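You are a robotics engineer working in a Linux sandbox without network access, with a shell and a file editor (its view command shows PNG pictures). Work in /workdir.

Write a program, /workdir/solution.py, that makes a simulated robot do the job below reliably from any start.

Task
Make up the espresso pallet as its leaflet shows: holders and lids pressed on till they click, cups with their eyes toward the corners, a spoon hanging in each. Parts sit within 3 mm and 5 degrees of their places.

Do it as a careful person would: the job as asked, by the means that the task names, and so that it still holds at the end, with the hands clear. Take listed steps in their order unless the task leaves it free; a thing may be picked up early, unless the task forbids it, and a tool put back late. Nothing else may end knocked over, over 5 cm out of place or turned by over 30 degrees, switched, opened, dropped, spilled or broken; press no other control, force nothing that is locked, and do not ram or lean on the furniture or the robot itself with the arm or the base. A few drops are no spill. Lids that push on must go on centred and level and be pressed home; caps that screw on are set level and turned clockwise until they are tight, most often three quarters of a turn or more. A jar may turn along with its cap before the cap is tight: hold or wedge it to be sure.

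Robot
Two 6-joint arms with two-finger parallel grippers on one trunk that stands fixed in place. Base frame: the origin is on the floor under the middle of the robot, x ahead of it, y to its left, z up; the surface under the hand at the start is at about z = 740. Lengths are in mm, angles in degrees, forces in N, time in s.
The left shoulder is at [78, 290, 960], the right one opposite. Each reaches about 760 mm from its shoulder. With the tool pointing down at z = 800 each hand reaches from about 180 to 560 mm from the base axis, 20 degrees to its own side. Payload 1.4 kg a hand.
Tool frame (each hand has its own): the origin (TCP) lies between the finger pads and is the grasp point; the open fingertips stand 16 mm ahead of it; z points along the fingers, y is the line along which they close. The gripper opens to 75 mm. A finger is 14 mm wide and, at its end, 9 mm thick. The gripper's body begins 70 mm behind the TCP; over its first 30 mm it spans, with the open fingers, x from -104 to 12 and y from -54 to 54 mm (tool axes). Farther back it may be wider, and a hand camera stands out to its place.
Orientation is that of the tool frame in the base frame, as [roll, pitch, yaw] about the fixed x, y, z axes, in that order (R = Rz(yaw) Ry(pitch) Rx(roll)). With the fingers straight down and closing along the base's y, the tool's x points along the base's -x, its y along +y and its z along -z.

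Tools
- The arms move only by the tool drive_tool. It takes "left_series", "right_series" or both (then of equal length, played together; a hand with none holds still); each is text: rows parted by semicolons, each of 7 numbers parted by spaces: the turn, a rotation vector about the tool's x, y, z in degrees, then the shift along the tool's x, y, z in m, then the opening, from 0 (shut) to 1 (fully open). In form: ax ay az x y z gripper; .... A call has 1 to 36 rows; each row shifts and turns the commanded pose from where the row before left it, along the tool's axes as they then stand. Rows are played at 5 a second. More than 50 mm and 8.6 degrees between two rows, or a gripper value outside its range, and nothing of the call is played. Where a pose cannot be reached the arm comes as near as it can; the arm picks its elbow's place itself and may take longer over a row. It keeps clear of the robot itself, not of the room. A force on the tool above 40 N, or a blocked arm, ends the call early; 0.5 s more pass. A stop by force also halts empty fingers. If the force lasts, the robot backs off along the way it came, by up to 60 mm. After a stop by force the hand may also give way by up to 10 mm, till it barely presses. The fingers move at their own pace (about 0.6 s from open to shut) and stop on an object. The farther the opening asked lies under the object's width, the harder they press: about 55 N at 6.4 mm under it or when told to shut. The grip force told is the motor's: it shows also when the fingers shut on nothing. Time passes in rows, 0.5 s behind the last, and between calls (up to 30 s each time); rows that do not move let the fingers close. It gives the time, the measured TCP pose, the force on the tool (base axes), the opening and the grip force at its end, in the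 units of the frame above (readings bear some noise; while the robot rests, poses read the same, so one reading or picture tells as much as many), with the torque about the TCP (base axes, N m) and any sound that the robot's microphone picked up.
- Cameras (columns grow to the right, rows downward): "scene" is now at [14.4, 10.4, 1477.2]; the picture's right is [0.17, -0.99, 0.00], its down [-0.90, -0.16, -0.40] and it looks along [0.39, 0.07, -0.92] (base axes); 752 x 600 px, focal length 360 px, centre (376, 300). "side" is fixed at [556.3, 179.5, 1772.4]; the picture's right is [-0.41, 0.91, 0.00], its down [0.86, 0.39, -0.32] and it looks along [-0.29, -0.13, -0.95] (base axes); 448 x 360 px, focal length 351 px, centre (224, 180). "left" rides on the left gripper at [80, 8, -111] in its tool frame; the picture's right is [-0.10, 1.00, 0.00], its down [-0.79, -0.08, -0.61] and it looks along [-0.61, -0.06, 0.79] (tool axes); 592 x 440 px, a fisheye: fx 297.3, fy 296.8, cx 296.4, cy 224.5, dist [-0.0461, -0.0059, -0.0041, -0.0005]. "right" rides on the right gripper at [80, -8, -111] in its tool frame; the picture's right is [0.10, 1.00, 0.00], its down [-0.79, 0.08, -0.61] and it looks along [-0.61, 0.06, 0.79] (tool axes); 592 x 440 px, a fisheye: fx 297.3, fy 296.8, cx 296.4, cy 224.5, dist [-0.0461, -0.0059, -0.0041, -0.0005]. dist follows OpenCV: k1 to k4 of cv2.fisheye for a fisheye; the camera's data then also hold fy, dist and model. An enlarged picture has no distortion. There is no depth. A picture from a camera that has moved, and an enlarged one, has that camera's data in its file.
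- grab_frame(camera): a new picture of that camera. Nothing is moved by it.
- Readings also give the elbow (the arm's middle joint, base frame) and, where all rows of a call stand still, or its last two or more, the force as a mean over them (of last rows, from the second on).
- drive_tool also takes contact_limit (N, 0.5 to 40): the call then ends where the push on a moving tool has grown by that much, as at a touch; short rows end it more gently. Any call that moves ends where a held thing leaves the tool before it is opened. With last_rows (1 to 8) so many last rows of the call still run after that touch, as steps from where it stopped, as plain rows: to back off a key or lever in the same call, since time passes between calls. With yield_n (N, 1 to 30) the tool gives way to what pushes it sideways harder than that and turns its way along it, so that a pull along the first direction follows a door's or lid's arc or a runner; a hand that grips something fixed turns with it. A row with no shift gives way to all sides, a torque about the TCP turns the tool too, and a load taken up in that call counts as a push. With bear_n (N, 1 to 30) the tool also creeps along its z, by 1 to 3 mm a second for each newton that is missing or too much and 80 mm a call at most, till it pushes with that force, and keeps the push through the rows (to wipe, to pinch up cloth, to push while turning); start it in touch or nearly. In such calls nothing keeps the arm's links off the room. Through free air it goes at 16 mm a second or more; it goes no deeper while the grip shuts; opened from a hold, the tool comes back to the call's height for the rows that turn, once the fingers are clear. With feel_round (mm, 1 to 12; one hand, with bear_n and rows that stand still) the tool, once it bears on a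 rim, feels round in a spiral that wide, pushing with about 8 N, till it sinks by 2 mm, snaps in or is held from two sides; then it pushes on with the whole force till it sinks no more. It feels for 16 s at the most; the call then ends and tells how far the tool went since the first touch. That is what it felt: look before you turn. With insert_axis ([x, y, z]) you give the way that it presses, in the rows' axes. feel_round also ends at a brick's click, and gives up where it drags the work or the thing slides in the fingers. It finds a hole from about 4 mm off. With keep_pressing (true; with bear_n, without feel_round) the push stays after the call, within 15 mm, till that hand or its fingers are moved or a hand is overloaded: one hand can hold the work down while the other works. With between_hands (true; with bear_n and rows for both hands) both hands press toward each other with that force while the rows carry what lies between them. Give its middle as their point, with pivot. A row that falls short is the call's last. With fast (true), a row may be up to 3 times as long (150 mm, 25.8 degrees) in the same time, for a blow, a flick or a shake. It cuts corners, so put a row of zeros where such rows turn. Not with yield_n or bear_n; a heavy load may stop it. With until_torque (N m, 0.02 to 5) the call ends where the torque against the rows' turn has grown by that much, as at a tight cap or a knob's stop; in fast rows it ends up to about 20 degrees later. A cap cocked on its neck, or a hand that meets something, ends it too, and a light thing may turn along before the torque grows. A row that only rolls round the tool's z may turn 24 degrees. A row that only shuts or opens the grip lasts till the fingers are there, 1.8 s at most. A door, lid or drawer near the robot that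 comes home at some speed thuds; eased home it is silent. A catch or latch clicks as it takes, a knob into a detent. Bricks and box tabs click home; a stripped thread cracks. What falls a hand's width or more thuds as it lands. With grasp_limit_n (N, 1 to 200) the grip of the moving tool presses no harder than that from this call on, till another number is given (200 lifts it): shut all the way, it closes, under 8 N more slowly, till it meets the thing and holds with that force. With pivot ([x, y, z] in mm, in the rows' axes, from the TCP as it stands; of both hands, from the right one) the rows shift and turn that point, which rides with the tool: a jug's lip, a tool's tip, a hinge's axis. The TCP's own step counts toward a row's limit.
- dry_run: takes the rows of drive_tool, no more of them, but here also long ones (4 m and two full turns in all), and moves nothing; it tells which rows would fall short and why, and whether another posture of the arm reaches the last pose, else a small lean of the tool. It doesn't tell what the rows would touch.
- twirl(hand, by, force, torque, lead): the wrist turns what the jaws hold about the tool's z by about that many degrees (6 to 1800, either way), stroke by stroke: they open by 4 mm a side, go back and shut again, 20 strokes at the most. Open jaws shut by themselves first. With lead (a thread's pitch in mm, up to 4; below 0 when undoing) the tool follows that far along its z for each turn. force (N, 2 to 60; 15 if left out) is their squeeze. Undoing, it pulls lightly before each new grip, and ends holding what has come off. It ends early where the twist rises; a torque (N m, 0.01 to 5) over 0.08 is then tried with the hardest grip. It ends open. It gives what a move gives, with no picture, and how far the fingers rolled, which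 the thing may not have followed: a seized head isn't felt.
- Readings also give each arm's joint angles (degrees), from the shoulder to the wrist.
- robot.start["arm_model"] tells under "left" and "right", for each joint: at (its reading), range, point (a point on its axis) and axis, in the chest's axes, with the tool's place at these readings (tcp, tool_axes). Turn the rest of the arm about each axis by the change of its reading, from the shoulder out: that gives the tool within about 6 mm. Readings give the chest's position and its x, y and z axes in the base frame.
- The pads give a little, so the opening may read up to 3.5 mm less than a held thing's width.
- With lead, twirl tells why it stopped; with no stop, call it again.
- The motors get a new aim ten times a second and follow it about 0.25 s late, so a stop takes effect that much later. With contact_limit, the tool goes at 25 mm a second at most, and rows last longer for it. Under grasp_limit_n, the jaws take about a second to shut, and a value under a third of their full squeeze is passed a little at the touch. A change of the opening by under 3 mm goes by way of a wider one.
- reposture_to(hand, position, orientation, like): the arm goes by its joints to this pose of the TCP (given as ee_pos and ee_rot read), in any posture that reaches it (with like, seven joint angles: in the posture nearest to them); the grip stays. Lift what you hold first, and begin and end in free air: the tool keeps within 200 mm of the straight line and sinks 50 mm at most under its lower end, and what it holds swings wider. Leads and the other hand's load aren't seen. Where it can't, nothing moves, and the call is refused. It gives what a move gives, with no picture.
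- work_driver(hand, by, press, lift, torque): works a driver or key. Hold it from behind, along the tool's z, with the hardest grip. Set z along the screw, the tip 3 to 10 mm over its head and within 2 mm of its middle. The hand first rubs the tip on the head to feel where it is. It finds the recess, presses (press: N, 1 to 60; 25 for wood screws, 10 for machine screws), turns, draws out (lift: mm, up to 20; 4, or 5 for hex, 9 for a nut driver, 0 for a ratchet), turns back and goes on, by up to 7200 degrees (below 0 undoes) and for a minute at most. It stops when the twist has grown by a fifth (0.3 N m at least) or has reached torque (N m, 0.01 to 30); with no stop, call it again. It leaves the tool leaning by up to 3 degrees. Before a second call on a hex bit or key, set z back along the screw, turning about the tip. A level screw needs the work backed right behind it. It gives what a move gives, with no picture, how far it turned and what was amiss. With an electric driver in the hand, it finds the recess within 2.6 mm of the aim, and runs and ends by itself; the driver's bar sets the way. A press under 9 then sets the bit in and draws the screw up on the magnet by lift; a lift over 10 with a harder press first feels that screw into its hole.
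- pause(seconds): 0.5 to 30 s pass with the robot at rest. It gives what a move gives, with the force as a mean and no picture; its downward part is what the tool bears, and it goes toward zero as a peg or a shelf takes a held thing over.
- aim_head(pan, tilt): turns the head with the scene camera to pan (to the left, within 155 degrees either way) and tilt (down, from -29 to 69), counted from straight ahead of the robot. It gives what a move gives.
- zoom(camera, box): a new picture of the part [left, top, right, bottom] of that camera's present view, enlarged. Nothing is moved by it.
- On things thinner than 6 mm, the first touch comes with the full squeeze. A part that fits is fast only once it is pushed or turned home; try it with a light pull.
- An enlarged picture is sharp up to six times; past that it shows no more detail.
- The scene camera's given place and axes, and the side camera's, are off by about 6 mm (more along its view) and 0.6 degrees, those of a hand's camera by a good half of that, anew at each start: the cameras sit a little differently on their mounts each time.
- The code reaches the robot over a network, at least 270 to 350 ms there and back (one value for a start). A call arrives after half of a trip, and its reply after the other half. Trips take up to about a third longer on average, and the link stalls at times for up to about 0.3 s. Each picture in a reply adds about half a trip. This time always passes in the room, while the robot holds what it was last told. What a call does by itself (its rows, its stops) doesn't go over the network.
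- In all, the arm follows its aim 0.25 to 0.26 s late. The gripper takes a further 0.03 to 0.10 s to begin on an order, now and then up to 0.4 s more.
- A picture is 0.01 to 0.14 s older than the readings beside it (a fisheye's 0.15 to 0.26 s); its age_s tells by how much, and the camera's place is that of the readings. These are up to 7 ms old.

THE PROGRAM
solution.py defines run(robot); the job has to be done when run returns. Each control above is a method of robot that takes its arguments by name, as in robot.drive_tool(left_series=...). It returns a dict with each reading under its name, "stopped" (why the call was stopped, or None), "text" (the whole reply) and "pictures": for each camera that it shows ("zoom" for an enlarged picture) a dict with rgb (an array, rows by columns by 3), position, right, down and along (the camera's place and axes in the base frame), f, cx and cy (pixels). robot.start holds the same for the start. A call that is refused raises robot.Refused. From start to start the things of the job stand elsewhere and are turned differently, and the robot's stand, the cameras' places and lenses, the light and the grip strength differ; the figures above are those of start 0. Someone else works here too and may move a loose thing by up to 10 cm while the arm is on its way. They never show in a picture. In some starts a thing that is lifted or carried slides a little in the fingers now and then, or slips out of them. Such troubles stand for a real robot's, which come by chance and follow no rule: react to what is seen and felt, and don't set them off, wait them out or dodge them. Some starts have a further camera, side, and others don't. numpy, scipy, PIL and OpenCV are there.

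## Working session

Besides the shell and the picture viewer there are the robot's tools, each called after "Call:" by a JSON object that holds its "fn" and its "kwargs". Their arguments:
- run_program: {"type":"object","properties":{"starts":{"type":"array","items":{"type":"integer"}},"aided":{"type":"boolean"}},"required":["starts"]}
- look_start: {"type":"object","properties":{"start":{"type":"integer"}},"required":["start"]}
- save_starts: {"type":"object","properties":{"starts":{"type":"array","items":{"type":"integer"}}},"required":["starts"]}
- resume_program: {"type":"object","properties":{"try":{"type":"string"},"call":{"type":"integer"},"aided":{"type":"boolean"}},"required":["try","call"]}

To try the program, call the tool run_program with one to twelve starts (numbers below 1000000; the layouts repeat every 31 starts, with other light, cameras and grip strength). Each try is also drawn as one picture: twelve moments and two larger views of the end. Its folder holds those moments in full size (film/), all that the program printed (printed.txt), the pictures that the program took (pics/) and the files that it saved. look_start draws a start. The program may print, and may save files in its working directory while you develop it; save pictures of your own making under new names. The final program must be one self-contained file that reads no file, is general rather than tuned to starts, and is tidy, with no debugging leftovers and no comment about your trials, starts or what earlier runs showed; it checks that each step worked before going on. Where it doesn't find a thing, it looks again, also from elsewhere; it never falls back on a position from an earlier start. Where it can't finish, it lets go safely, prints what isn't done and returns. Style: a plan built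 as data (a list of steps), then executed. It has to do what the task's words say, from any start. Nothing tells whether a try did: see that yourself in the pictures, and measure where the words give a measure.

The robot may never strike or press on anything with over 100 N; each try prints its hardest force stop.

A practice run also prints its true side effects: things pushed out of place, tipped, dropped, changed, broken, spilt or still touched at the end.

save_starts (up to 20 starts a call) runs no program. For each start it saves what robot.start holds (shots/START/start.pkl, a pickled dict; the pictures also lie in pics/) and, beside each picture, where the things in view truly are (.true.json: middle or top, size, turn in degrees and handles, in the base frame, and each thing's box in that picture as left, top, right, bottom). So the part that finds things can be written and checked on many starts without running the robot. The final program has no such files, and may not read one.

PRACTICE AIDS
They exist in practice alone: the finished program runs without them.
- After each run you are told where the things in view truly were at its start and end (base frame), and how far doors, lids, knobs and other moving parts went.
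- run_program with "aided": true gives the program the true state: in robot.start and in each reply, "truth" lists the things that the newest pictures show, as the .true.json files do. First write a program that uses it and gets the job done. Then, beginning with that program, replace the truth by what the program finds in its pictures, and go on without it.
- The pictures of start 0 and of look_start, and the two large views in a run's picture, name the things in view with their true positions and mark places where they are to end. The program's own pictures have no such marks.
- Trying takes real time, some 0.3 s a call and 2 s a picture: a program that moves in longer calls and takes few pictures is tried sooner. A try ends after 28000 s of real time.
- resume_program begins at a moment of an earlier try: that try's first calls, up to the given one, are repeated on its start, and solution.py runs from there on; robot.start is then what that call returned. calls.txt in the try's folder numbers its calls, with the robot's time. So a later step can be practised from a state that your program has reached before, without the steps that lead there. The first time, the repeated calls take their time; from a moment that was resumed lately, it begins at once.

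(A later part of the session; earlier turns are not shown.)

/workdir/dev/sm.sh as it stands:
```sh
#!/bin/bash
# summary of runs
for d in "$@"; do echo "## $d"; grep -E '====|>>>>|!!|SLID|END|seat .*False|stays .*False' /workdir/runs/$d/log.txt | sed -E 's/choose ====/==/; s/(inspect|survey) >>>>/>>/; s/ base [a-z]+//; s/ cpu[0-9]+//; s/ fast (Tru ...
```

```bash
cd /workdir; bash dev/sm.sh 022_start41 022_start42 | cut -c1-260; grep -h 'JOB DONE' runs/022*/log.txt
```

```text
## 022_start41
[78] >> holder [-0. -0.1 -0.1 0.3 0.1 -0. ] az170 truth [([435.0, 93.0, 780.0], -7.0, 0)] [-97.0] 0.93/162
[112] seat holder False n14 
[128] >> holder [0.2 -0.2 -0.4 -0.1 0.1 0.2] az-156 truth [([425.0, 7.0, 780.0], 173.0, 0)] [-97.0] 0.94/163
[160] >> holder [0.4 0. -0.4 -0.1 0.2 -0.1] az-179 truth [([349.0, 103.0, 780.0], -7.0, 0)] [-97.0] 0.92/159
[190] >> holder [0.1 -0.1 -0.1 0. 0.3 0.1] az-166 truth [([338.0, 18.0, 780.0], -97.0, 0)] [-97.0] 0.94/163
[206] sight_load cup w49.3 t3.7 d[-4.8 0.3 -2. -0.1 -3.8 -0.1] SLID 0.46/72 0.33/49 0.91/118 0.87/237
[221] >> cup [0.2 0. 0.5 0. 0. 0.1] az-6 truth [([332.0, 13.0, 811.0], -142.0, 0)] [-97.0] 0.91/254
[248] >> cup [-0.3 -1.3 0.2 -1. 0.3 0.1] az-30 truth [([345.0, 110.0, 811.0], 128.0, 0)] [-97.0] 0.95/260
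[287] >> cup [-0.3 1. -0.2 0.5 0.3 -0.3] az-109 truth [([430.0, 1.0, 811.0], -52.0, 0)] [-97.0] 0.93/246
[303] sight_load cup w49.1 t3.7 d[-6. 1.7 1.7 -1.4 -3.4 0.2] SLID 0.48/75 0.55/84 0.22/6 0.82/149
[314] >> cup [0.8 -0.4 0.2 -0.4 -0.4 0.2] az87 truth [([442.0, 97.0, 811.0], 38.0, 0)] [-97.0] 0.85/235
[329] sight_load lid w58.3 t0.7 d[-3. 0.2 -0.2 -0.1 -0.2 -0. ] SLID 1.00/84 0.52/39 0.15/10 0.78/123
[363] >> lid [-0.1 0. 0.8 0.3 0.4 -1.4] az-139 truth [] [-97.0] 0.94/162
[403] >> lid [-0.1 0.1 0.3 -0. 0.5 -0.1] az99 truth [([350.0, 103.0, 847.0], 128.0, 0)] [-97.0] 0.81/139
[422] sight_load lid w57.1 t0.3 d[0.1 0. 0.1 -5.1 0.1 -11.5] SLID 1.00/75 1.00/68 1.00/143
[446] >> lid [-0.1 -0.6 1.1 1.1 -0. 0.7] az-118 truth [([425.0, 8.0, 847.0], -51.0, 0)] [-97.0] 1.00/178
[464] sight_load lid w57.7 t0.4 d[0.3 -0.1 0.2 -8.8 0. -14.6] SLID 0.47/35 0.31/23 1.00/67 0.96/132
[484] >> lid [-0.3 -0.4 -0.8 -0.4 0.4 -0.3] az88 truth [([436.0, 92.0, 847.0], 39.0, 0)] [-97.0] 0.88/147
[484] == move right spoon [610.4 -185.4] h0 p38 -> [295.4 -9.9 849.3] H180 drop 15 cost 7.5 t906.8 
[543] >> spoon [-1.3 0.8 0. -3.4 -3.6 -1.9] az48 truth [([310.0, -9.0, 823.0], -142.0, 6)] [-97.0] 0.74/70
[543] == move left spoon [294.7 -11.2] h-180 p16 -> [435. -26.7 847.9] H-0 drop 8 cost 12.2 t991.1 
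[606] >> spoon [0.1 0.4 0. -0.4 -0.4 -3.1] az-39 truth [([448.0, -22.0, 823.0], -55.0, 1)] [-97.0] 0.93/93
[606] == move right spoon [618.7 -148.1] h0 p45 -> [296.2 -9.8 849.5] H180 drop 15 cost 8.0 t1083.7 
[664] >> spoon [-1.5 0.2 -0.2 -0.9 -3.8 0.1] az47 truth [([309.0, -8.0, 823.0], -140.0, 4)] [-97.0] 0.91/84
[664] == move left spoon [294.7 -12.3] h-180 p8 -> [315. 128.5 848.8] H-180 drop 15 cost 6.0 t1162.9 
[724] >> spoon [-0.1 -0.5 -0.1 3.3 -1.1 -1. ] az41 truth [([328.0, 131.0, 823.0], -53.0, 4)] [-97.0] 0.91/95
[724] == move right spoon [623.9 -110. ] h0 p45 -> [296.1 -12.9 849.9] H180 drop 15 cost 8.2 t1247.7 
[745] sight_load spoon w17.7 t2.2 d[-1.5 -0. 2.3 0.7 1.8 -0.8] SLID 0.96/126 0.80/101 0.92/125 0.95/125
[788] >> spoon [-2.6 2.3 0.6 -3.8 -7. -2.3] az50 truth [([307.0, -4.0, 823.0], -145.0, 8)] [-97.0] 0.82/75
[788] == move left spoon [291.2 -11.7] h-180 p-0 -> [452.9 107.6 848.7] H180 drop 8 cost 7.1 t1337.5 
[802] sight_load spoon w17.9 t1.4 d[-2.9 0. 2.2 0.1 0.1 0. ] SLID 0.95/83 0.79/70 0.64/46 0.94/82
[843] >> spoon [-1.4 0.9 0.2 -5.2 -5. -1.4] az44 truth [([465.0, 113.0, 823.0], -144.0, 7)] [-97.0] 0.76/76
[843] == move right spoon [629.2 -73. ] h0 p49 -> [296.1 -10.2 850.3] H180 drop 15 cost 8.7 t1414.8 
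[901] >> spoon [-1.9 0. -0.3 -0.3 -5.4 0.2] az48 truth [([308.0, -7.0, 823.0], -140.0, 4)] [-97.0] 0.92/82
[904] >> cup [-1.1 1.2 0.1 0.7 1.5 0.7] az-41 truth [([429.0, 2.0, 811.0], -51.0, 0)] [-97.0] 0.83/243
[908] >> spoon [0. 0.2 0. -0. -0. -3.5] az-42 truth [([448.0, -22.0, 823.0], -55.0, 1)] [-97.0] 0.92/89
[912] >> cup [-0.5 -0.8 0.5 -0. 0.9 -0. ] az39 truth [([345.0, 110.0, 811.0], 128.0, 0)] [-97.0] 0.81/238
[916] >> spoon [-0.4 0. -0. 1.6 -1.6 0. ] az41 truth [([328.0, 131.0, 823.0], -52.0, 3)] [-97.0] 0.88/91
[919] >> cup [1.7 0.7 1.1 -0.5 0.4 -0.9] az42 truth [([442.0, 98.0, 811.0], 36.0, 0)] [-97.0] 0.80/236
[919] >> FAULT the cup at corner 1 is aside by 2.3 mm 
[940] >> cup [1.1 -0.1 1.3 -0.4 0.3 -1. ] az44 truth [([442.0, 98.0, 811.0], 36.0, 0)] [-97.0] 0.75/220
[944] >> spoon [-2. 0.5 0.1 -2.6 -6.8 0.2] az43 truth [([465.0, 114.0, 823.0], -143.0, 7)] [-97.0] 0.83/86
[944] >> FAULT the spoon at corner 1 is tilted by 7.2 degrees 
[944] == straddle left spoon [452. 108.2] h-90 p16 -> [453.9 108.9 849.5] H-90 drop 0 cost 3.4 t1588.3 
[958] straighten >>>> ax0 n14 from [-6.8 2.6] [([465.0, 114.0, 823.0], -143.0, 7)] to [-1. -0.3] [([464.0, 113.0, 823.0], -144.0, 2)] cup [([442.0, 98.0, 811.0], 36.0, 0)] 
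[962] >> spoon [0.2 0.4 0. -1.4 0.9 -0.8] az43 truth [([464.0, 113.0, 823.0], -144.0, 2)] [-97.0] 0.86/80
[970] >> cup [0.4 0.1 0.6 0.1 0.7 1. ] az50 truth [([331.0, 12.0, 811.0], -142.0, 0)] [-97.0] 0.79/237
[974] >> spoon [-1.7 0.1 -0.3 -0.6 -4.8 1.1] az50 truth [([308.0, -7.0, 823.0], -140.0, 5)] [-97.0] 0.93/84
[974] >> FAULT the spoon at corner 4 is tilted by 4.8 degrees 
[974] == straddle left spoon [293. -9.9] h90 p8 -> [294.4 -8.9 849.5] H90 drop 0 cost 3.3 t1651.6 
[998] straighten >>>> ax0 n24 from [4.8 -0.5] [([308.0, -7.0, 823.0], -140.0, 5)] to [-0.3 0.4] [([308.0, -7.0, 823.0], -142.0, 2)] cup [([331.0, 12.0, 811.0], -142.0, 0)] 
[1002] >> spoon [0.7 0.4 0. -0.8 1.8 0.3] az-48 truth [([308.0, -7.0, 823.0], -142.0, 2)] [-97.0] 0.87/87
[1006] >> cup [-0.3 0.4 1.5 0.2 0.3 0.6] az-40 truth [([429.0, 2.0, 811.0], -51.0, 0)] [-97.0] 0.84/247
[1010] >> spoon [-0.1 0.3 -0. -0.5 -0.7 -3.3] az-42 truth [([448.0, -22.0, 823.0], -55.0, 1)] [-97.0] 0.85/82
[1014] >> cup [-0.4 -0.5 1.1 -0.2 0.5 0.2] az39 truth [([345.0, 110.0, 811.0], 128.0, 0)] [-97.0] 0.82/240
[1018] >> spoon [-0.5 -0.1 0. 1.4 -1.8 -0. ] az40 truth [([328.0, 131.0, 823.0], -52.0, 3)] [-97.0] 0.88/91
[1021] >> cup [0.7 -0. 1.3 -0.6 0.4 -1. ] az42 truth [([442.0, 98.0, 811.0], 36.0, 0)] [-97.0] 0.74/217
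[1025] >> spoon [0.1 0.5 0.1 -1.6 0.8 -0.5] az43 truth [([464.0, 113.0, 823.0], -144.0, 2)] [-97.0] 0.87/82
[1029] >> cup [0.9 -0.5 0.8 -0. 0. 0. ] az-51 truth [([331.0, 12.0, 811.0], -142.0, 0)] [-97.0] 0.79/235
[1029] >>>> JOB DONE dict_values([None, None, None, None, None, None, None, None, None, None, None, None, None, None, None, None, None]) 2042.0626900196075 [('plate', -97.0, 0
[1029] == straddle left spoon [453.7 106.6] h-90 p16 -> [453.9 106.1 849.4] H-90 drop 0 cost 3.7 t1771.2 
[1029] >>>> INDUCE 0 6
[1044] straighten >>>> ax0 n15 from [0.8 1.6] [([464.0, 113.0, 823.0], -144.0, 2)] to [4.8 -0.4] [([463.0, 113.0, 824.0], -144.0, 7)] cup [([442.0, 98.0, 811.0], 36.0, 0)] 
[1048] >> spoon [2.2 -0.3 -0.3 -0.5 5.6 -0.9] az43 truth [([463.0, 113.0, 824.0], -144.0, 7)] [-97.0] 0.89/77
[1048] == straddle left spoon [455.8 110.5] h-90 p16 -> [453.9 109.5 849.9] H-90 drop 0 cost 3.7 t1803.1 
[1067] straighten >>>> ax0 n19 from [5.6 0.4] [([463.0, 113.0, 824.0], -144.0, 7)] to [-1.3 2.6] [([464.0, 114.0, 823.0], -143.0, 1)] cup [([442.0, 98.0, 811.0], 36.0, 0)] 
[1071] >> spoon [0.7 -0.1 -0.2 -0.6 0.5 -0.4] az43 truth [([464.0, 114.0, 823.0], -143.0, 1)] [-97.0] 0.85/81
[1071] == straddle right spoon [434.6 -27.5] h90 p16 -> [434.8 -27.2 849.4] H90 drop 0 cost 3.7 t1839.0 
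[1071] >>>> INDUCE 0 -5
[1101] straighten >>>> ax0 n30 from [0.7 -0.6] [([448.0, -22.0, 823.0], -55.0, 1)] to [0.6 3. ] [([448.0, -22.0, 824.0], -55.0, 1)] cup [([429.0, 2.0, 811.0], -51.0, 0)] 
[1105] >> spoon [1.4 0.4 0.4 -0.3 5. -0.2] az-42 truth [([447.0, -23.0, 824.0], -53.0, 6)] [-97.0] 0.91/93
[1105] == straddle right spoon [432.3 -27. ] h90 p16 -> [433.5 -27.9 849.7] H90 drop 0 cost 3.7 t1895.8 
[1123] straighten >>>> ax0 n18 from [-5. -0.3] [([447.0, -23.0, 824.0], -53.0, 6)] to [-1.1 0.5] [([447.0, -22.0, 823.0], -53.0, 2)] cup [([428.0, 2.0, 811.0], -52.0, 0)] 
[1127] >> spoon [1. 0.4 0.3 -0.2 2.1 -0.4] az-43 truth [([447.0, -22.0, 823.0], -53.0, 2)] [-97.0] 0.92/90
[1127] == straddle left spoon [316.8 128.5] h-90 p8 -> [316.4 128.8 849.4] H-90 drop 0 cost 3.2 t1930.4 
[1127] >>>> INDUCE 0 6
[1150] straighten >>>> ax0 n23 from [-1.8 -1.4] [([328.0, 131.0, 823.0], -52.0, 3)] to [5.5 8.7] [([329.0, 130.0, 824.0], -52.0, 4)] cup [([345.0, 109.0, 811.0], 128.0, 0)] 
[1154] >> spoon [1.4 -0.1 -0.2 0.7 4.3 -0.8] az42 truth [([329.0, 130.0, 824.0], -52.0, 4)] [-97.0] 0.87/81
[1154] == straddle left spoon [314.4 127.9] h-90 p8 -> [315.2 126.6 849.3] H-90 drop 0 cost 3.2 t1976.9 
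[1172] straighten >>>> ax0 n18 from [4.3 -0.7] [([329.0, 130.0, 824.0], -52.0, 4)] to [-0.1 -3. ] [([328.0, 131.0, 823.0], -52.0, 2)] cup [([345.0, 109.0, 811.0], 128.0, 0)] 
[1176] >> spoon [0.9 -0.2 -0.2 0.8 1.5 -0.5] az43 truth [([328.0, 131.0, 823.0], -52.0, 2)] [-97.0] 0.92/89
[1176] == straddle right spoon [294.8 -9.8] h-180 p16 -> [294.4 -10.5 849.4] H-180 drop 0 cost 1.7 t2010.5 
[1176] >>>> INDUCE 1 5
[1191] straighten >>>> ax1 n15 from [-1.8 -0.8] [([308.0, -7.0, 823.0], -142.0, 1)] to [-4. 4.7] [([307.0, -7.0, 824.0], -142.0, 6)] cup [([331.0, 12.0, 811.0], -140.0, 0)] 
[1195] >> spoon [1.3 -1.1 0.2 4.2 4.5 -2.5] az45 truth [([307.0, -7.0, 824.0], -142.0, 6)] [-97.0] 0.95/93
[1195] == straddle right spoon [297.3 -10.8] h-90 p8 -> [295.7 -10.8 849.7] H-90 drop 0 cost 3.5 t2048.5 
[1209] straighten >>>> ax0 n14 from [-4.4 4.3] [([307.0, -7.0, 824.0], -142.0, 6)] to [-1.2 8.5] [([307.0, -6.0, 824.0], -140.0, 6)] cup [([332.0, 12.0, 811.0], -140.0, 0)] 
[1213] >> spoon [1.1 -1.1 0.3 4.8 3.2 -1.2] az47 truth [([307.0, -6.0, 824.0], -140.0, 6)] [-97.0] 0.94/89
[1213] == straddle left spoon [296.8 -11.4] h90 p8 -> [295.3 -11.2 849.5] H90 drop 0 cost 3.6 t2076.3 
[1242] straighten >>>> ax0 n29 from [-3.2 4.8] [([307.0, -6.0, 824.0], -140.0, 6)] to [-1.3 4.8] [([307.0, -6.0, 823.0], -141.0, 5)] cup [([332.0, 12.0, 811.0], -140.0, 0)] 
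[1242] == straddle left spoon [454.2 108.6] h-90 p16 -> [453.6 108.2 850. ] H-90 drop 0 cost 4.0 t2124.9 
[1242] >>>> INDUCE 0 5
[1257] straighten >>>> ax0 n15 from [0.5 0.6] [([464.0, 114.0, 823.0], -143.0, 1)] to [4.9 -1. ] [([463.0, 114.0, 824.0], -143.0, 7)] cup [([442.0, 98.0, 811.0], 37.0, 0)] 
[1261] >> spoon [2.2 -0.2 -0.5 0.4 6.8 -0.7] az43 truth [([463.0, 114.0, 824.0], -143.0, 7)] [-97.0] 0.93/82
[1261] == straddle left spoon [455.2 111. ] h-90 p16 -> [453.3 109.9 850.3] H-90 drop 0 cost 4.0 t2152.7 
[1278] straighten >>>> ax0 n17 from [6.8 -0.4] [([463.0, 114.0, 824.0], -143.0, 7)] to [0.2 -0.7] [([464.0, 114.0, 823.0], -142.0, 2)] cup [([442.0, 98.0, 811.0], 37.0, 0)] 
[1282] >> spoon [1. -0.1 -0.2 0.1 2.1 -0. ] az43 truth [([464.0, 114.0, 823.0], -142.0, 2)] [-97.0] 0.89/84
[1282] == straddle left spoon [433.3 -27.4] h0 p16 -> [434.2 -28. 849.7] H-0 drop 0 cost 8.0 t2187.4 
[1282] >>>> INDUCE 1 -5
[1304] straighten >>>> ax1 n22 from [-2.1 -0.1] [([447.0, -22.0, 823.0], -53.0, 2)] to [1.4 -5.7] [([448.0, -22.0, 823.0], -58.0, 6)] cup [([428.0, 1.0, 811.0], -54.0, 0)] 
[1309] >> spoon [0.1 1.3 0. -5.6 -0.3 -1.6] az-55 truth [([447.0, -22.0, 823.0], -58.0, 5)] [-97.0] 0.76/66
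[1309] == straddle left spoon [430.2 -27.1] h0 p16 -> [431.3 -26.4 850.1] H-0 drop 0 cost 7.9 t2236.1 
[1327] straighten >>>> ax1 n18 from [0.2 -5.6] [([447.0, -22.0, 823.0], -58.0, 5)] to [3.7 -0.5] [([447.0, -22.0, 823.0], -54.0, 4)] cup [([428.0, 1.0, 811.0], -54.0, 0)] 
[1332] >> spoon [-0.8 0.4 -0. -1.9 -2.7 1.3] az-54 truth [([447.0, -22.0, 823.0], -54.0, 4)] [-97.0] 0.87/77
[1332] == straddle right spoon [431.2 -26.7] h90 p16 -> [431. -25.8 850.4] H90 drop 0 cost 3.9 t2284.8 
[1354] straighten >>>> ax0 n22 from [2.7 -1.9] [([447.0, -22.0, 823.0], -54.0, 4)] to [0.6 -1.9] [([446.0, -23.0, 823.0], -54.0, 1)] cup [([428.0, 2.0, 811.0], -54.0, 0)] 
[1357] !! The pallet is made up.
[1358] END t 2328.5 cpu 419.257540115
## 022_start42
[84] >> holder [-0. -0. -0.2 0.4 0. 0. ] az79 truth [([467.0, 54.0, 780.0], -87.0, 0)] [-87.0] 0.93/162
[117] >> holder [0. -0.2 -0.6 0.2 0.1 -0.2] az167 truth [([462.0, 140.0, 780.0], -177.0, 0)] [-87.0] 0.93/152
[154] >> holder [0. -0.1 -0. -0. 0.3 -0.1] az-158 truth [([379.0, 46.0, 780.0], 3.0, 0)] [-87.0] 0.91/163
[196] seat holder False n16 
[222] >> holder [0.1 0. -0. -0.1 -0.5 -0.4] az143 truth [([373.0, 132.0, 780.0], 3.0, 0)] [-87.0] 0.94/173
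[253] >> cup [-0.8 0.5 -0.1 0.4 0.6 0.1] az-37 truth [([367.0, 136.0, 811.0], 138.0, 0)] [-87.0] 0.90/246
[280] >> cup [-0.9 -0.8 0.3 -0.5 0.7 0.5] az-49 truth [([372.0, 42.0, 811.0], -132.0, 0)] [-87.0] 0.85/234
[306] >> cup [-0.5 1.3 1.2 0.5 0.4 -0. ] az86 truth [([463.0, 143.0, 811.0], 48.0, 0)] [-87.0] 0.90/248
[343] >> cup [1.2 -1. 0.5 -0.7 -0.8 0.1] az-88 truth [([471.0, 44.0, 811.0], -42.0, 0)] [-87.0] 0.94/238
[380] >> lid [-0.1 0.2 1.3 0.3 -0.4 0. ] az102 truth [([372.0, 131.0, 847.0], 138.0, 0)] [-87.0] 0.77/131
[380] == move left lid [617. 28.4] h0 p38 -> [375.6 38.8 839.5] H0 drop 0 cost 9.4 t760.7 
[416] >> lid [0. -0. -0.1 -0. 0.5 3.8] az-106 truth [] [-87.0] 0.94/157
[453] >> lid [-0.1 0.3 0.9 -0.5 0.3 -0.6] az106 truth [([458.0, 137.0, 847.0], 48.0, 0)] [-87.0] 0.95/159
[489] >> lid [-0.1 0.1 0.7 0.5 0.8 -3.1] az148 truth [([464.0, 51.0, 847.0], -43.0, 0)] [-87.0] 0.81/139
[489] == move right spoon [593.2 -202.4] h0 p31 -> [347.8 9.4 849.3] H-180 drop 15 cost 7.0 t954.2 
[549] >> spoon [-1.9 -0.2 -0.4 0.1 -5.5 -2. ] az47 truth [([351.0, 19.0, 823.0], -132.0, 6)] [-87.0] 0.88/78
[549] == move left spoon [346.7 10.4] h-180 p16 -> [488.5 17.4 848.6] H-0 drop 8 cost 12.1 t1044.0 
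[610] >> spoon [0.2 0.6 -0. -1.4 -1.1 2.7] az-51 truth [([493.0, 26.0, 823.0], -40.0, 0)] [-87.0] 0.95/108
[610] == move right spoon [588.9 -164.7] h0 p31 -> [349. 12.1 849.6] H180 drop 15 cost 7.0 t1140.2 
[628] sight_load spoon w17.8 t3.4 d[-2.3 0.5 2.1 2.3 1.4 -1.4] SLID 0.89/107 0.59/66 0.81/102 0.90/112
[649] seat spoon False n11 
[653] sight_load spoon w17.8 t2.9 d[2.3 -0.2 -2.8 -0.3 3.5 0.4] SLID 0.90/114 0.85/74 0.87/72 0.90/114
[689] >> spoon [-1.5 0.5 0.2 0.1 -4.2 -2.6] az46 truth [([351.0, 19.0, 823.0], -138.0, 4)] [-87.0] 0.82/72
[689] == move left spoon [347.4 11. ] h-180 p8 -> [342.8 147.4 849.3] H180 drop 15 cost 6.0 t1246.9 
[745] >> spoon [-1.3 0.1 0. 0.2 -4.4 -0.1] az41 truth [([345.0, 154.0, 823.0], -41.0, 4)] [-87.0] 0.95/95
[745] == move right spoon [581.9 -126.4] h0 p31 -> [351.6 9. 850.3] H180 drop 15 cost 7.0 t1331.8 
[804] >> spoon [-2.3 -0.4 -0.3 1.1 -6.2 0.7] az-42 truth [([351.0, 20.0, 823.0], -133.0, 6)] [-87.0] 0.98/85
[804] == move left spoon [349.9 8.8] h-180 p-0 -> [484.3 153.9 849.1] H-180 drop 8 cost 7.5 t1420.3 
[860] >> spoon [-1. 0.2 0.3 -0.3 -3.2 -2.2] az42 truth [([482.0, 163.0, 823.0], -134.0, 4)] [-87.0] 0.83/84
[860] == move right spoon [575.3 -90.5] h0 p31 -> [348.7 8.2 850.3] H-180 drop 15 cost 7.1 t1504.3 
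[927] >> spoon [-1.4 -0.2 -0.2 1.1 -3.6 -3.3] az-41 truth [([350.0, 18.0, 823.0], -137.0, 4)] [-87.0] 0.90/82
[930] >> cup [-0.1 -0.4 -0. 0.3 0.6 -0.1] az-58 truth [([470.0, 46.0, 811.0], -41.0, 0)] [-87.0] 0.77/230
[934] >> spoon [0.1 0.4 0.1 -0.9 -1.4 1.6] az-45 truth [([493.0, 26.0, 823.0], -40.0, 1)] [-87.0] 0.96/108
[938] >> cup [0.1 2.9 2.5 0.1 0.5 0.8] az42 truth [([366.0, 136.0, 811.0], 139.0, 0)] [-87.0] 0.82/240
[938] >> FAULT the cup at corner 3 is aside by 2.9 mm 
[958] >> cup [0.4 1.5 2.2 1.2 0.2 -0.3] az42 truth [([367.0, 137.0, 811.0], 138.0, 0)] [-87.0] 0.81/244
[962] >> spoon [-2. 0.2 0.1 -0.3 -5.4 -0.5] az42 truth [([346.0, 155.0, 823.0], -42.0, 6)] [-87.0] 0.92/94
[962] >> FAULT the spoon at corner 3 is tilted by 5.4 degrees 
[962] == straddle left spoon [346.4 145.6] h-90 p8 -> [345.1 147.1 849.5] H-90 drop 0 cost 3.1 t1671.2 
[979] straighten >>>> ax0 n17 from [-5.4 0.3] [([346.0, 155.0, 823.0], -42.0, 6)] to [0.2 -3.2] [([347.0, 155.0, 823.0], -42.0, 2)] cup [([367.0, 137.0, 811.0], 138.0, 0)] 
[983] >> spoon [0.7 0.1 -0.2 -0.1 2.1 -0.7] az43 truth [([347.0, 155.0, 823.0], -42.0, 2)] [-87.0] 0.87/79
[986] >> cup [-1.2 1.5 2.1 -0.8 1.2 -0.4] az44 truth [([463.0, 143.0, 811.0], 47.0, 0)] [-87.0] 0.81/239
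[990] >> spoon [-1.7 0.3 -0. -0.3 -4.9 -2. ] az44 truth [([482.0, 163.0, 823.0], -134.0, 5)] [-87.0] 0.84/84
[990] >> FAULT the spoon at corner 1 is tilted by 4.9 degrees 
[990] == straddle left spoon [480.1 151.6] h-90 p16 -> [481.5 152.5 849.5] H-90 drop 0 cost 3.4 t1720.3 
[1005] straighten >>>> ax0 n15 from [-4.9 0.4] [([482.0, 163.0, 823.0], -134.0, 5)] to [-0.8 0.2] [([481.0, 162.0, 823.0], -134.0, 3)] cup [([463.0, 143.0, 811.0], 47.0, 0)] 
[1009] >> spoon [-0.9 0.3 0.2 -0.2 -2.4 -2.5] az42 truth [([481.0, 162.0, 823.0], -134.0, 3)] [-87.0] 0.90/86
[1016] >> cup [2.4 -0.8 1.7 0.1 0.1 -1.2] az-3 truth [([371.0, 40.0, 811.0], -133.0, 0)] [-87.0] 0.75/229
[1016] >> FAULT the cup at corner 4 is aside by 2.7 mm 
[1035] >> cup [-0. 0.7 1.3 0.5 0.2 0.3] az-46 truth [([373.0, 40.0, 811.0], -131.0, 0)] [-87.0] 0.75/225
[1039] >> spoon [-1.9 0. -0.3 -0.1 -4.7 0.2] az-46 truth [([354.0, 17.0, 823.0], -131.0, 4)] [-87.0] 0.94/84
[1039] >> FAULT the spoon at corner 4 is tilted by 4.7 degrees 
[1039] == straddle left spoon [350.9 5.8] h90 p8 -> [352.2 7.2 849.4] H90 drop 0 cost 3.1 t1821.5 
[1053] straighten >>>> ax0 n14 from [4.7 -0.1] [([354.0, 17.0, 823.0], -131.0, 4)] to [-1.3 0.5] [([353.0, 16.0, 823.0], -131.0, 3)] cup [([373.0, 40.0, 811.0], -131.0, 0)] 
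[1057] >> spoon [0.2 -0. -0.1 -0.1 3. 0.6] az-47 truth [([353.0, 16.0, 823.0], -131.0, 3)] [-87.0] 0.85/84
[1061] >> cup [0.4 -0.7 1.3 0.6 0.5 0.1] az-52 truth [([470.0, 46.0, 811.0], -41.0, 0)] [-87.0] 0.79/234
[1065] >> spoon [-0.2 0.8 0. -2.1 -2.2 2.2] az-52 truth [([493.0, 26.0, 823.0], -40.0, 1)] [-87.0] 0.92/103
[1070] >> cup [-0.5 1.7 0.4 0.1 1.2 0.1] az43 truth [([367.0, 137.0, 811.0], 138.0, 0)] [-87.0] 0.82/246
[1074] >> spoon [0.5 0.1 -0.1 -0.1 1.7 -0.6] az46 truth [([347.0, 155.0, 823.0], -42.0, 2)] [-87.0] 0.88/81
[1077] >> cup [-1.5 1.4 0.7 -0.4 0.2 -0. ] az46 truth [([463.0, 143.0, 811.0], 47.0, 0)] [-87.0] 0.82/245
[1081] >> spoon [-1. 0.4 0.4 -1. -2.1 -2.5] az46 truth [([481.0, 162.0, 823.0], -134.0, 3)] [-87.0] 0.78/72
[1085] >> cup [-0.2 0.8 0.8 0.6 0.1 0.2] az-50 truth [([373.0, 40.0, 811.0], -131.0, 0)] [-87.0] 0.75/224
[1085] >>>> JOB DONE dict_values([None, None, None, None, None, None, None, None, None, None, None, None, None, None, None, None, None]) 2166.614107131958 [('plate', -87.0, 0)
[1085] == straddle left spoon [483.2 151. ] h-90 p16 -> [484.2 151.5 849.4] H-90 drop 0 cost 3.7 t1938.3 
[1085] >>>> INDUCE 0 6
[1106] straighten >>>> ax0 n21 from [-2.1 1.1] [([481.0, 162.0, 823.0], -134.0, 3)] to [5.5 0.5] [([481.0, 162.0, 824.0], -133.0, 7)] cup [([463.0, 143.0, 811.0], 47.0, 0)] 
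[1110] >> spoon [2.2 0. -0.5 -0.4 6.6 -0.8] az43 truth [([481.0, 162.0, 824.0], -133.0, 7)] [-87.0] 0.94/74
[1110] == straddle left spoon [482.9 154.5] h-90 p16 -> [481.4 152.9 849.9] H-90 drop 0 cost 3.7 t1984.8 
[1130] straighten >>>> ax0 n20 from [6.6 0.4] [([481.0, 162.0, 824.0], -133.0, 7)] to [-0.3 -1.4] [([481.0, 162.0, 823.0], -131.0, 2)] cup [([463.0, 143.0, 811.0], 48.0, 0)] 
[1134] >> spoon [0.1 0.1 0. 0.6 1.3 1. ] az43 truth [([481.0, 162.0, 823.0], -131.0, 2)] [-87.0] 0.87/79
[1134] == straddle right spoon [488.8 12.7] h90 p31 -> [489.1 13.5 849.4] H90 drop 0 cost 4.4 t2025.6 
[1134] >>>> INDUCE 0 -5
[1151] straighten >>>> ax0 n17 from [2.2 -2. ] [([493.0, 26.0, 823.0], -40.0, 1)] to [-3.7 -5.5] [([493.0, 25.0, 824.0], -42.0, 6)] cup [([470.0, 46.0, 811.0], -41.0, 0)] 
[1155] >> spoon [1.7 0.6 -0. -0.7 5.2 0. ] az-44 truth [([493.0, 25.0, 824.0], -42.0, 6)] [-87.0] 0.93/111
[1155] == straddle right spoon [486.2 17.4] h90 p31 -> [487.9 16.7 849.5] H90 drop 0 cost 4.4 t2067.0 
[1175] straighten >>>> ax0 n20 from [-5.2 -0.7] [([493.0, 25.0, 824.0], -42.0, 6)] to [-0.5 -8.6] [([493.0, 26.0, 823.0], -42.0, 3)] cup [([470.0, 46.0, 811.0], -41.0, 0)] 
[1179] >> spoon [1.1 0.7 0. -0.8 2.4 0.1] az-43 truth [([493.0, 26.0, 823.0], -42.0, 3)] [-87.0] 0.92/109
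[1179] == straddle left spoon [342.2 148. ] h-90 p8 -> [342.7 147.7 849.4] H-90 drop 0 cost 3.4 t2107.1 
[1179] >>>> INDUCE 0 6
[1194] straighten >>>> ax0 n15 from [1.7 0. ] [([347.0, 155.0, 823.0], -42.0, 1)] to [4.9 -1.1] [([347.0, 154.0, 824.0], -42.0, 7)] cup [([366.0, 137.0, 811.0], 138.0, 0)] 
[1198] >> spoon [1.9 0. -0.2 0. 6.4 -0.7] az43 truth [([347.0, 154.0, 824.0], -42.0, 7)] [-87.0] 0.93/79
[1198] == straddle left spoon [342.9 146.6] h-90 p8 -> [344.3 145.3 849.5] H-90 drop 0 cost 3.4 t2145.5 
[1217] straighten >>>> ax0 n19 from [6.4 -0.1] [([347.0, 154.0, 824.0], -42.0, 7)] to [-0.3 -2.6] [([346.0, 155.0, 823.0], -42.0, 2)] cup [([367.0, 137.0, 811.0], 138.0, 0)] 
[1221] >> spoon [0.7 -0. -0.1 0.3 1.7 -0.7] az43 truth [([346.0, 155.0, 823.0], -42.0, 2)] [-87.0] 0.88/80
[1221] == straddle right spoon [351.7 8.2] h-180 p16 -> [351.5 8.1 849.4] H-180 drop 0 cost 1.7 t2181.2 
[1221] >>>> INDUCE 1 5
[1244] straighten >>>> ax1 n23 from [-3. -0.1] [([353.0, 17.0, 823.0], -131.0, 2)] to [0. 3.8] [([353.0, 18.0, 823.0], -135.0, 4)] cup [([373.0, 40.0, 811.0], -131.0, 0)] 
[1248] >> spoon [-0.1 -1. -0.1 4.8 1.1 -2.8] az46 truth [([352.0, 18.0, 823.0], -135.0, 4)] [-87.0] 0.70/64
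[1248] == straddle right spoon [351.3 9.8] h-180 p16 -> [350.6 10.5 849.6] H180 drop 0 cost 1.7 t2232.2 
[1276] straighten >>>> ax1 n28 from [-1. 4.8] [([352.0, 18.0, 823.0], -135.0, 4)] to [-6. -0.5] [([353.0, 16.0, 824.0], -131.0, 7)] cup [([373.0, 40.0, 811.0], -131.0, 0)] 
[1280] >> spoon [1.7 0.3 0.1 -1.5 6.1 -0.4] az-40 truth [([353.0, 16.0, 824.0], -131.0, 7)] [-87.0] 0.89/94
[1280] == straddle left spoon [354. 9.9] h90 p8 -> [353. 8.4 849.7] H90 drop 0 cost 3.4 t2283.9 
[1297] straighten >>>> ax0 n17 from [-6.1 -1.4] [([353.0, 16.0, 824.0], -131.0, 7)] to [0.3 -1.7] [([354.0, 17.0, 823.0], -131.0, 2)] cup [([374.0, 40.0, 811.0], -131.0, 0)] 
[1297] == straddle left spoon [481.8 151.5] h-90 p16 -> [481.8 151.3 850.1] H-90 drop 0 cost 4.0 t2322.8 
[1297] >>>> INDUCE 0 5
[1320] straighten >>>> ax0 n23 from [1.3 -0.6] [([481.0, 162.0, 823.0], -131.0, 0)] to [4.7 -1.1] [([481.0, 162.0, 824.0], -132.0, 7)] cup [([463.0, 143.0, 811.0], 48.0, 0)] 
[1324] >> spoon [2.1 0. -0.5 -0.5 6.4 -0.5] az43 truth [([481.0, 162.0, 824.0], -132.0, 7)] [-87.0] 0.94/77
[1324] == straddle left spoon [482.3 154.2] h-90 p16 -> [480.9 152.6 850.4] H-90 drop 0 cost 4.0 t2363.5 
[1344] straighten >>>> ax0 n20 from [6.4 0.4] [([481.0, 162.0, 824.0], -132.0, 7)] to [-0.9 -1. ] [([482.0, 162.0, 823.0], -131.0, 1)] cup [([463.0, 143.0, 811.0], 48.0, 0)] 
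[1348] >> spoon [0.5 0.1 -0.1 -0.4 0. 1.1] az43 truth [([482.0, 162.0, 823.0], -131.0, 1)] [-87.0] 0.87/80
[1348] == straddle left spoon [487.1 12.8] h0 p16 -> [488.4 12.5 849.5] H-0 drop 0 cost 8.0 t2405.0 
[1348] >>>> INDUCE 1 -5
[1374] straighten >>>> ax1 n26 from [-2.4 -0.8] [([493.0, 26.0, 823.0], -42.0, 2)] to [1.9 -5.6] [([494.0, 27.0, 823.0], -52.0, 6)] cup [([470.0, 46.0, 811.0], -42.0, 0)] 
[1379] >> spoon [-0.2 1.6 -0.1 -6.3 -1.8 -2.3] az-51 truth [([494.0, 26.0, 823.0], -52.0, 5)] [-87.0] 0.79/87
[1379] == straddle left spoon [486.9 14.4] h0 p16 -> [487.9 15.7 849.2] H-0 drop 0 cost 8.0 t2460.4 
[1396] straighten >>>> ax1 n17 from [1.7 -6.3] [([494.0, 26.0, 823.0], -52.0, 5)] to [2.7 1.1] [([494.0, 26.0, 823.0], -52.0, 5)] cup [([470.0, 46.0, 811.0], -42.0, 0)] 
[1401] >> spoon [-0.3 1.6 -0.1 -6.3 -1.9 -1.4] az-50 truth [([494.0, 26.0, 823.0], -52.0, 5)] [-87.0] 0.77/85
[1401] == straddle left spoon [487. 14.1] h0 p16 -> [487.9 15.5 848.8] H-0 drop 0 cost 8.3 t2507.7 
[1421] straighten >>>> ax1 n20 from [1.8 -6.4] [([494.0, 26.0, 823.0], -52.0, 5)] to [1.7 -0.4] [([494.0, 26.0, 823.0], -52.0, 5)] cup [([470.0, 46.0, 811.0], -42.0, 0)] 
[1424] !! The pallet is made up.
[1425] END t 2556.6 cpu 440.318107905
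[1029] >>>> JOB DONE dict_values([None, None, None, None, None, None, None, None, None, None, None, None, None, None, None, None, None]) 2042.0626900196075 [('plate', -97.0, 0), ('o cup', 36.0, 0), ('spoon', -142.0, 2), ('o cup', 128.0, 0), ('spoon', -144.0, 2), ('o cup', -51.0, 0), ('spoon', -52.0, 3), ('o cup', -142.0, 0), ('spoon', -55.0, 1), ('older', 173.0, 0), ('o lid', 37.0, 0), ('older', -7.0, 0), ('o lid', 128.0, 0), ('older', -97.0, 0), ('o lid', -51.0, 0), ('older', -7.0, 0)]
[1085] >>>> JOB DONE dict_values([None, None, None, None, None, None, None, None, None, None, None, None, None, None, None, None, None]) 2166.614107131958 [('plate', -87.0, 0), ('o cup', -131.0, 0), ('spoon', -131.0, 3), ('o cup', 138.0, 0), ('spoon', -134.0, 3), ('o cup', -41.0, 0), ('spoon', -42.0, 2), ('o cup', 47.0, 0), ('spoon', -40.0, 1), ('older', -177.0, 0), ('o lid', -42.0, 0), ('older', -87.0, 0), ('o lid', 137.0, 0), ('older', 3.0, 0), ('o lid', 47.0, 0), ('older', 3.0, 0)]
[1203] >>>> JOB DONE dict_values([None, None, None, None, None, None, None, None, None, None, None, None, None, None, None, None, None]) 2534.842016220093 [('plate', -90.0, 0), ('o cup', -135.0, 0), ('spoon', 133.0, 3), ('o cup', -45.0, 0), ('spoon', -135.0, 2), ('o cup', 45.0, 0), ('spoon', 59.0, 91), ('o cup', 135.0, 0), ('spoon', 138.0, 1), ('older', 90.0, 0), ('o lid', 134.0, 0), ('older', 90.0, 0), ('o lid', -136.0, 0), ('older', 0.0, 0), ('o lid', -44.0, 0), ('older', 90.0, 0)]
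```

```bash
cd /workdir; awk -F'[][]' '$2>=655 && $2<=765' runs/022_start67/log.txt | cut -c1-210
```

```text
[655] refit plate True [441.9 -4.4 768.7] y-44.6 t0.3 d[0.5 -0.1 0.6 -0.2] 0.70/393 0.70/394 0.73/640
[656] refit cup True [381.7 -5.8 774.1] y-178.3 t0.3 d[0.4 -0.2 0.2 0.1] 0.70/87 0.73/45 0.72/207
[657] refit spoon True [343.6 -7.3 851.3] y1.0 t1.7 d[-0.8 -0.1 -0.1 -0.8] 0.72/66 0.70/63 0.96/91
[657] sight_spoon True lean [1.6 -0.4] tool [19. 22.2 64.1] w 25.0 0.1 truth [([343.0, -7.0, 823.0], -178.0, 1)] [([373.0, -6.0, 811.0], -178.0, 0)] 
[657] survey >>>> spoon [-0.8 -0.1 -0.1 -0.4 -1.6 -0.7] az48 fast False truth [([343.0, -7.0, 823.0], -178.0, 1)] [-135.0] 0.96/91
[657] choose ==== move left spoon [343.7 -6.9] h0 p8 -> [438.8 95.1 849.5] H180 base cup drop 15 cost 7.4 t1208.8 cpu229 
[660] refit plate True [442.3 -8.4 767.5] y-44.7 t0.5 d[0.4 -4. 0.5 -0.1] 0.79/429 0.79/428 0.76/771
[661] refit cup True [382. -9.7 773.1] y-178.6 t0.5 d[-0.1 -0.1 0.1 -0.3] 0.77/76 0.79/38 0.67/182
[662] refit spoon True [344.2 -10.1 850.2] y0.8 t1.7 d[0.3 0. -0.1 0.1] 0.92/73 0.95/75
[665] refit plate True [441.2 -9.3 767.9] y-44.8 t0.5 d[-1.1 -0.9 0.4 -0.1] 0.76/382 0.77/716
[666] refit cup True [380.5 -10.4 773.3] y-178.6 t0.5 d[-0.4 0. 0.1 0.1] 0.52/27 0.89/49 0.57/128
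[667] refit spoon True [342.8 -10.8 850.3] y0.7 t1.7 d[0.3 0.1 -0.1 -0.1] 0.92/78 0.99/84
[669]  drive {'grasp_limit_n': 12} F [-2.6, 2.2, 1.2] z 859.7 w 18.1  
[671] stays cup True 0.92/86
[672] sight_load spoon EXC w18.1 t0.4 d[0. 0. 0. 0. -0. -0.] 0.50/36 0.54/48 0.51/43 0.47/46
[672] !! Trouble with the spoon at corner 3: the spoon does not lie in the fingers as it should.
[675] refit plate True [442.2 -9.3 767.9] y-44.6 t0.5 d[1. -0.1 0.1 0.2] 0.84/489 0.84/491 0.74/829
[676] refit cup True [380.9 -10.8 773.4] y-171.1 t0.4 d[-0.6 -0.2 0.1 7.2] 0.91/85 0.90/94 0.88/190
[677] sight_load spoon w18.1 t0.9 d[0.1 0. 0.1 -0. -0.1 0. ] 0.44/36 0.48/43 0.43/40 0.29/28
[680] refit plate True [441.3 -9.5 768. ] y-44.6 t0.4 d[-0.9 -0.1 0.1 -0. ] 0.87/521 0.86/967
[681] refit cup True [379.6 -11. 773.8] y-171.1 t0.3 d[-0.4 -0.1 0.1 0. ] 0.94/74 0.87/85 0.81/166
[682] sight_load spoon w18.1 t0.3 d[0.1 -0. 0. -0. 0. 0. ] 0.51/25 0.46/44 0.35/22 0.29/28
[683] line_up n9 0 [-0.2 0.1 59.7 0.1 0. -0.1] 
[687] lower [0.4 -0.3 52.9 0. -0.1 -0.1] 
[688] strays 0.6 0.93/50
[690] lower [-1.5 -0.7 51.7 -0.1 0.2 -0.1] 
[691] strays 2.8 0.85/47
[692] lower [-1.4 -0.2 49.7 -0.1 0.2 -0.1] 
[693] strays 7.1 0.54/30
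[693] seat spoon False n10 
[695] refit plate True [441.2 -9.7 768. ] y-44.9 t1.0 d[-0.1 -0.3 -0. -0.3] 0.81/480 0.81/482 0.81/877
[696] refit cup True [379.9 -10.7 774.5] y-171.0 t0.8 d[0.3 0.3 -0. 0.3] 0.87/71 0.80/69 0.80/146
[697] sight_load spoon w18.1 t0.4 d[0. -0. 0. 0. -0.1 -0. ] 0.44/41 0.48/48 0.45/22 0.36/34
[699] refit plate True [442.3 -8.3 767.4] y-44.6 t0.9 d[1.1 1.5 -0.5 0.3] 0.84/502 0.84/953
[700] refit cup True [381.2 -9.4 773.9] y-170.7 t0.7 d[0.3 0.1 0. 0. ] 0.86/70 0.80/78 0.77/158
[701] sight_load spoon w18.1 t0.6 d[0.1 0. 0. -0. 0. 0. ] 0.45/45 0.52/46 0.40/19 0.27/26
[703] refit plate True [442.5 -8.1 767.9] y-44.6 t0.9 d[0.2 0.1 0.4 0. ] 0.83/492 0.83/923
[704] refit cup True [381.5 -9.2 774.1] y-170.7 t0.6 d[0.1 0.1 0. -0. ] 0.90/73 0.76/73 0.77/154
[705] sight_load spoon w18.1 t0.6 d[0.2 0. 0.1 0. 0. -0. ] 0.49/44 0.50/24 0.44/43 0.38/36
[706] line_up n12 0 [-0.5 0.9 59.5 0.1 0.2 0.2] 
[711] lower [0.5 0.2 53.2 -0.1 0.1 0.1] 
[712] strays 0.2 0.96/53
[714] lower [-0.4 0.2 50.9 -0.1 0.2 0.1] 
[715] strays 1.3 0.96/51
[716] lower [-1. -0. 49.5 -0.1 0.4 0.2] 
[717] strays 4.2 0.80/44
[717] seat spoon False n11 
[719] refit plate True [442.1 -8.4 767.6] y-44.8 t1.0 d[-0.4 -0.3 -0.3 -0.2] 0.84/498 0.84/500 0.81/917
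[720] refit cup True [381.3 -9.3 774. ] y-171.0 t0.6 d[0.2 -0. 0. -0.2] 0.92/73 0.80/78 0.77/158
[721] sight_load spoon w18.1 t0.9 d[0.1 0.1 0.1 -0. 0. 0. ] 0.52/49 0.48/44 0.48/24 0.29/28
[722] line_up n4 1.2 [-0.9 -0.6 60.3 -0.3 -0.1 0.1] 
[727] lower [-1.3 0.6 51.9 -0.2 0. 0.1] 
[728] strays 0.5 0.96/52
[728] lower [-1.2 0.6 51.7 -0.1 -0. 0.1] 
[729] strays 0.5 0.96/52
[732] lower [-1.1 0.2 48.3 -0.2 -0.1 0. ] 
[733] strays 0.7 0.96/53
[735] lower [-1.3 -0. 46.2 -0.2 -0.1 0. ] 
[736] strays 0.8 0.97/56
[737] lower [-0.9 0.6 43.9 -0.2 -0.1 0. ] 
[738] strays 0.6 0.93/67
[739] lower [-1.2 0.4 41.7 -0.1 0. 0.1] 
[740] strays 0.6 0.86/60
[743] lower [-1.2 0.9 37.4 -0.2 -0.1 0. ] 
[744] strays 0.4 0.90/61
[745] lower [-0.6 0.1 36.3 -0.2 -0.1 0. ] 
[746] strays 0.7 0.87/60
[747] seat spoon True n25 
[749]  drive  F [2.5, -1.9, -0.6] z 912.4 w 25.5  ['heard: thud']
[752] choose ==== move left spoon [344.5 -15.7] h0 p8 -> [439.2 91.1 849.5] H180 base cup drop 29 cost 9.2 t1333.4 cpu249 
[756] refit plate True [442.8 -8.5 768.3] y-45.0 t1.1 d[0.6 -0.1 1.3 -0.3] 0.64/406 0.65/409 0.70/651
[757] refit cup True [382.1 -8.9 774.6] y-171.0 t0.6 d[0.2 0.2 -0. 0.3] 0.89/117 0.72/43 0.94/276
[758] refit spoon False [345.8 -14. 852.2] y9.0 t0.6 d[0. 0. 0. 0.] 0.22/21
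[758] refit spoon True [345.2 -15.3 853.6] y7.9 t5.9 d[-0.6 -1.3 1.4 -1.1] 0.48/46 0.43/43 0.51/43
[760] refit plate True [442.5 -8.1 767.6] y-44.7 t1.1 d[-0.3 0.5 -0.7 0.3] 0.74/477 0.75/483 0.76/873
[761] refit cup True [382.1 -8.6 774.2] y-170.4 t0.6 d[0.3 0.2 0.1 0.3] 0.89/95 0.82/58 0.84/235
[762] refit spoon False [345.5 -15.6 853.3] y8.5 t5.8 d[0. 0. 0. -0.] 0.37/27
[762] refit spoon False [346. -14.3 851.9] y9.6 t0.6 d[0. 0. 0. -0.] 0.43/20 0.42/33 0.47/34
[762] !! Trouble with the spoon at corner 3: the spoon is not to be seen.
```

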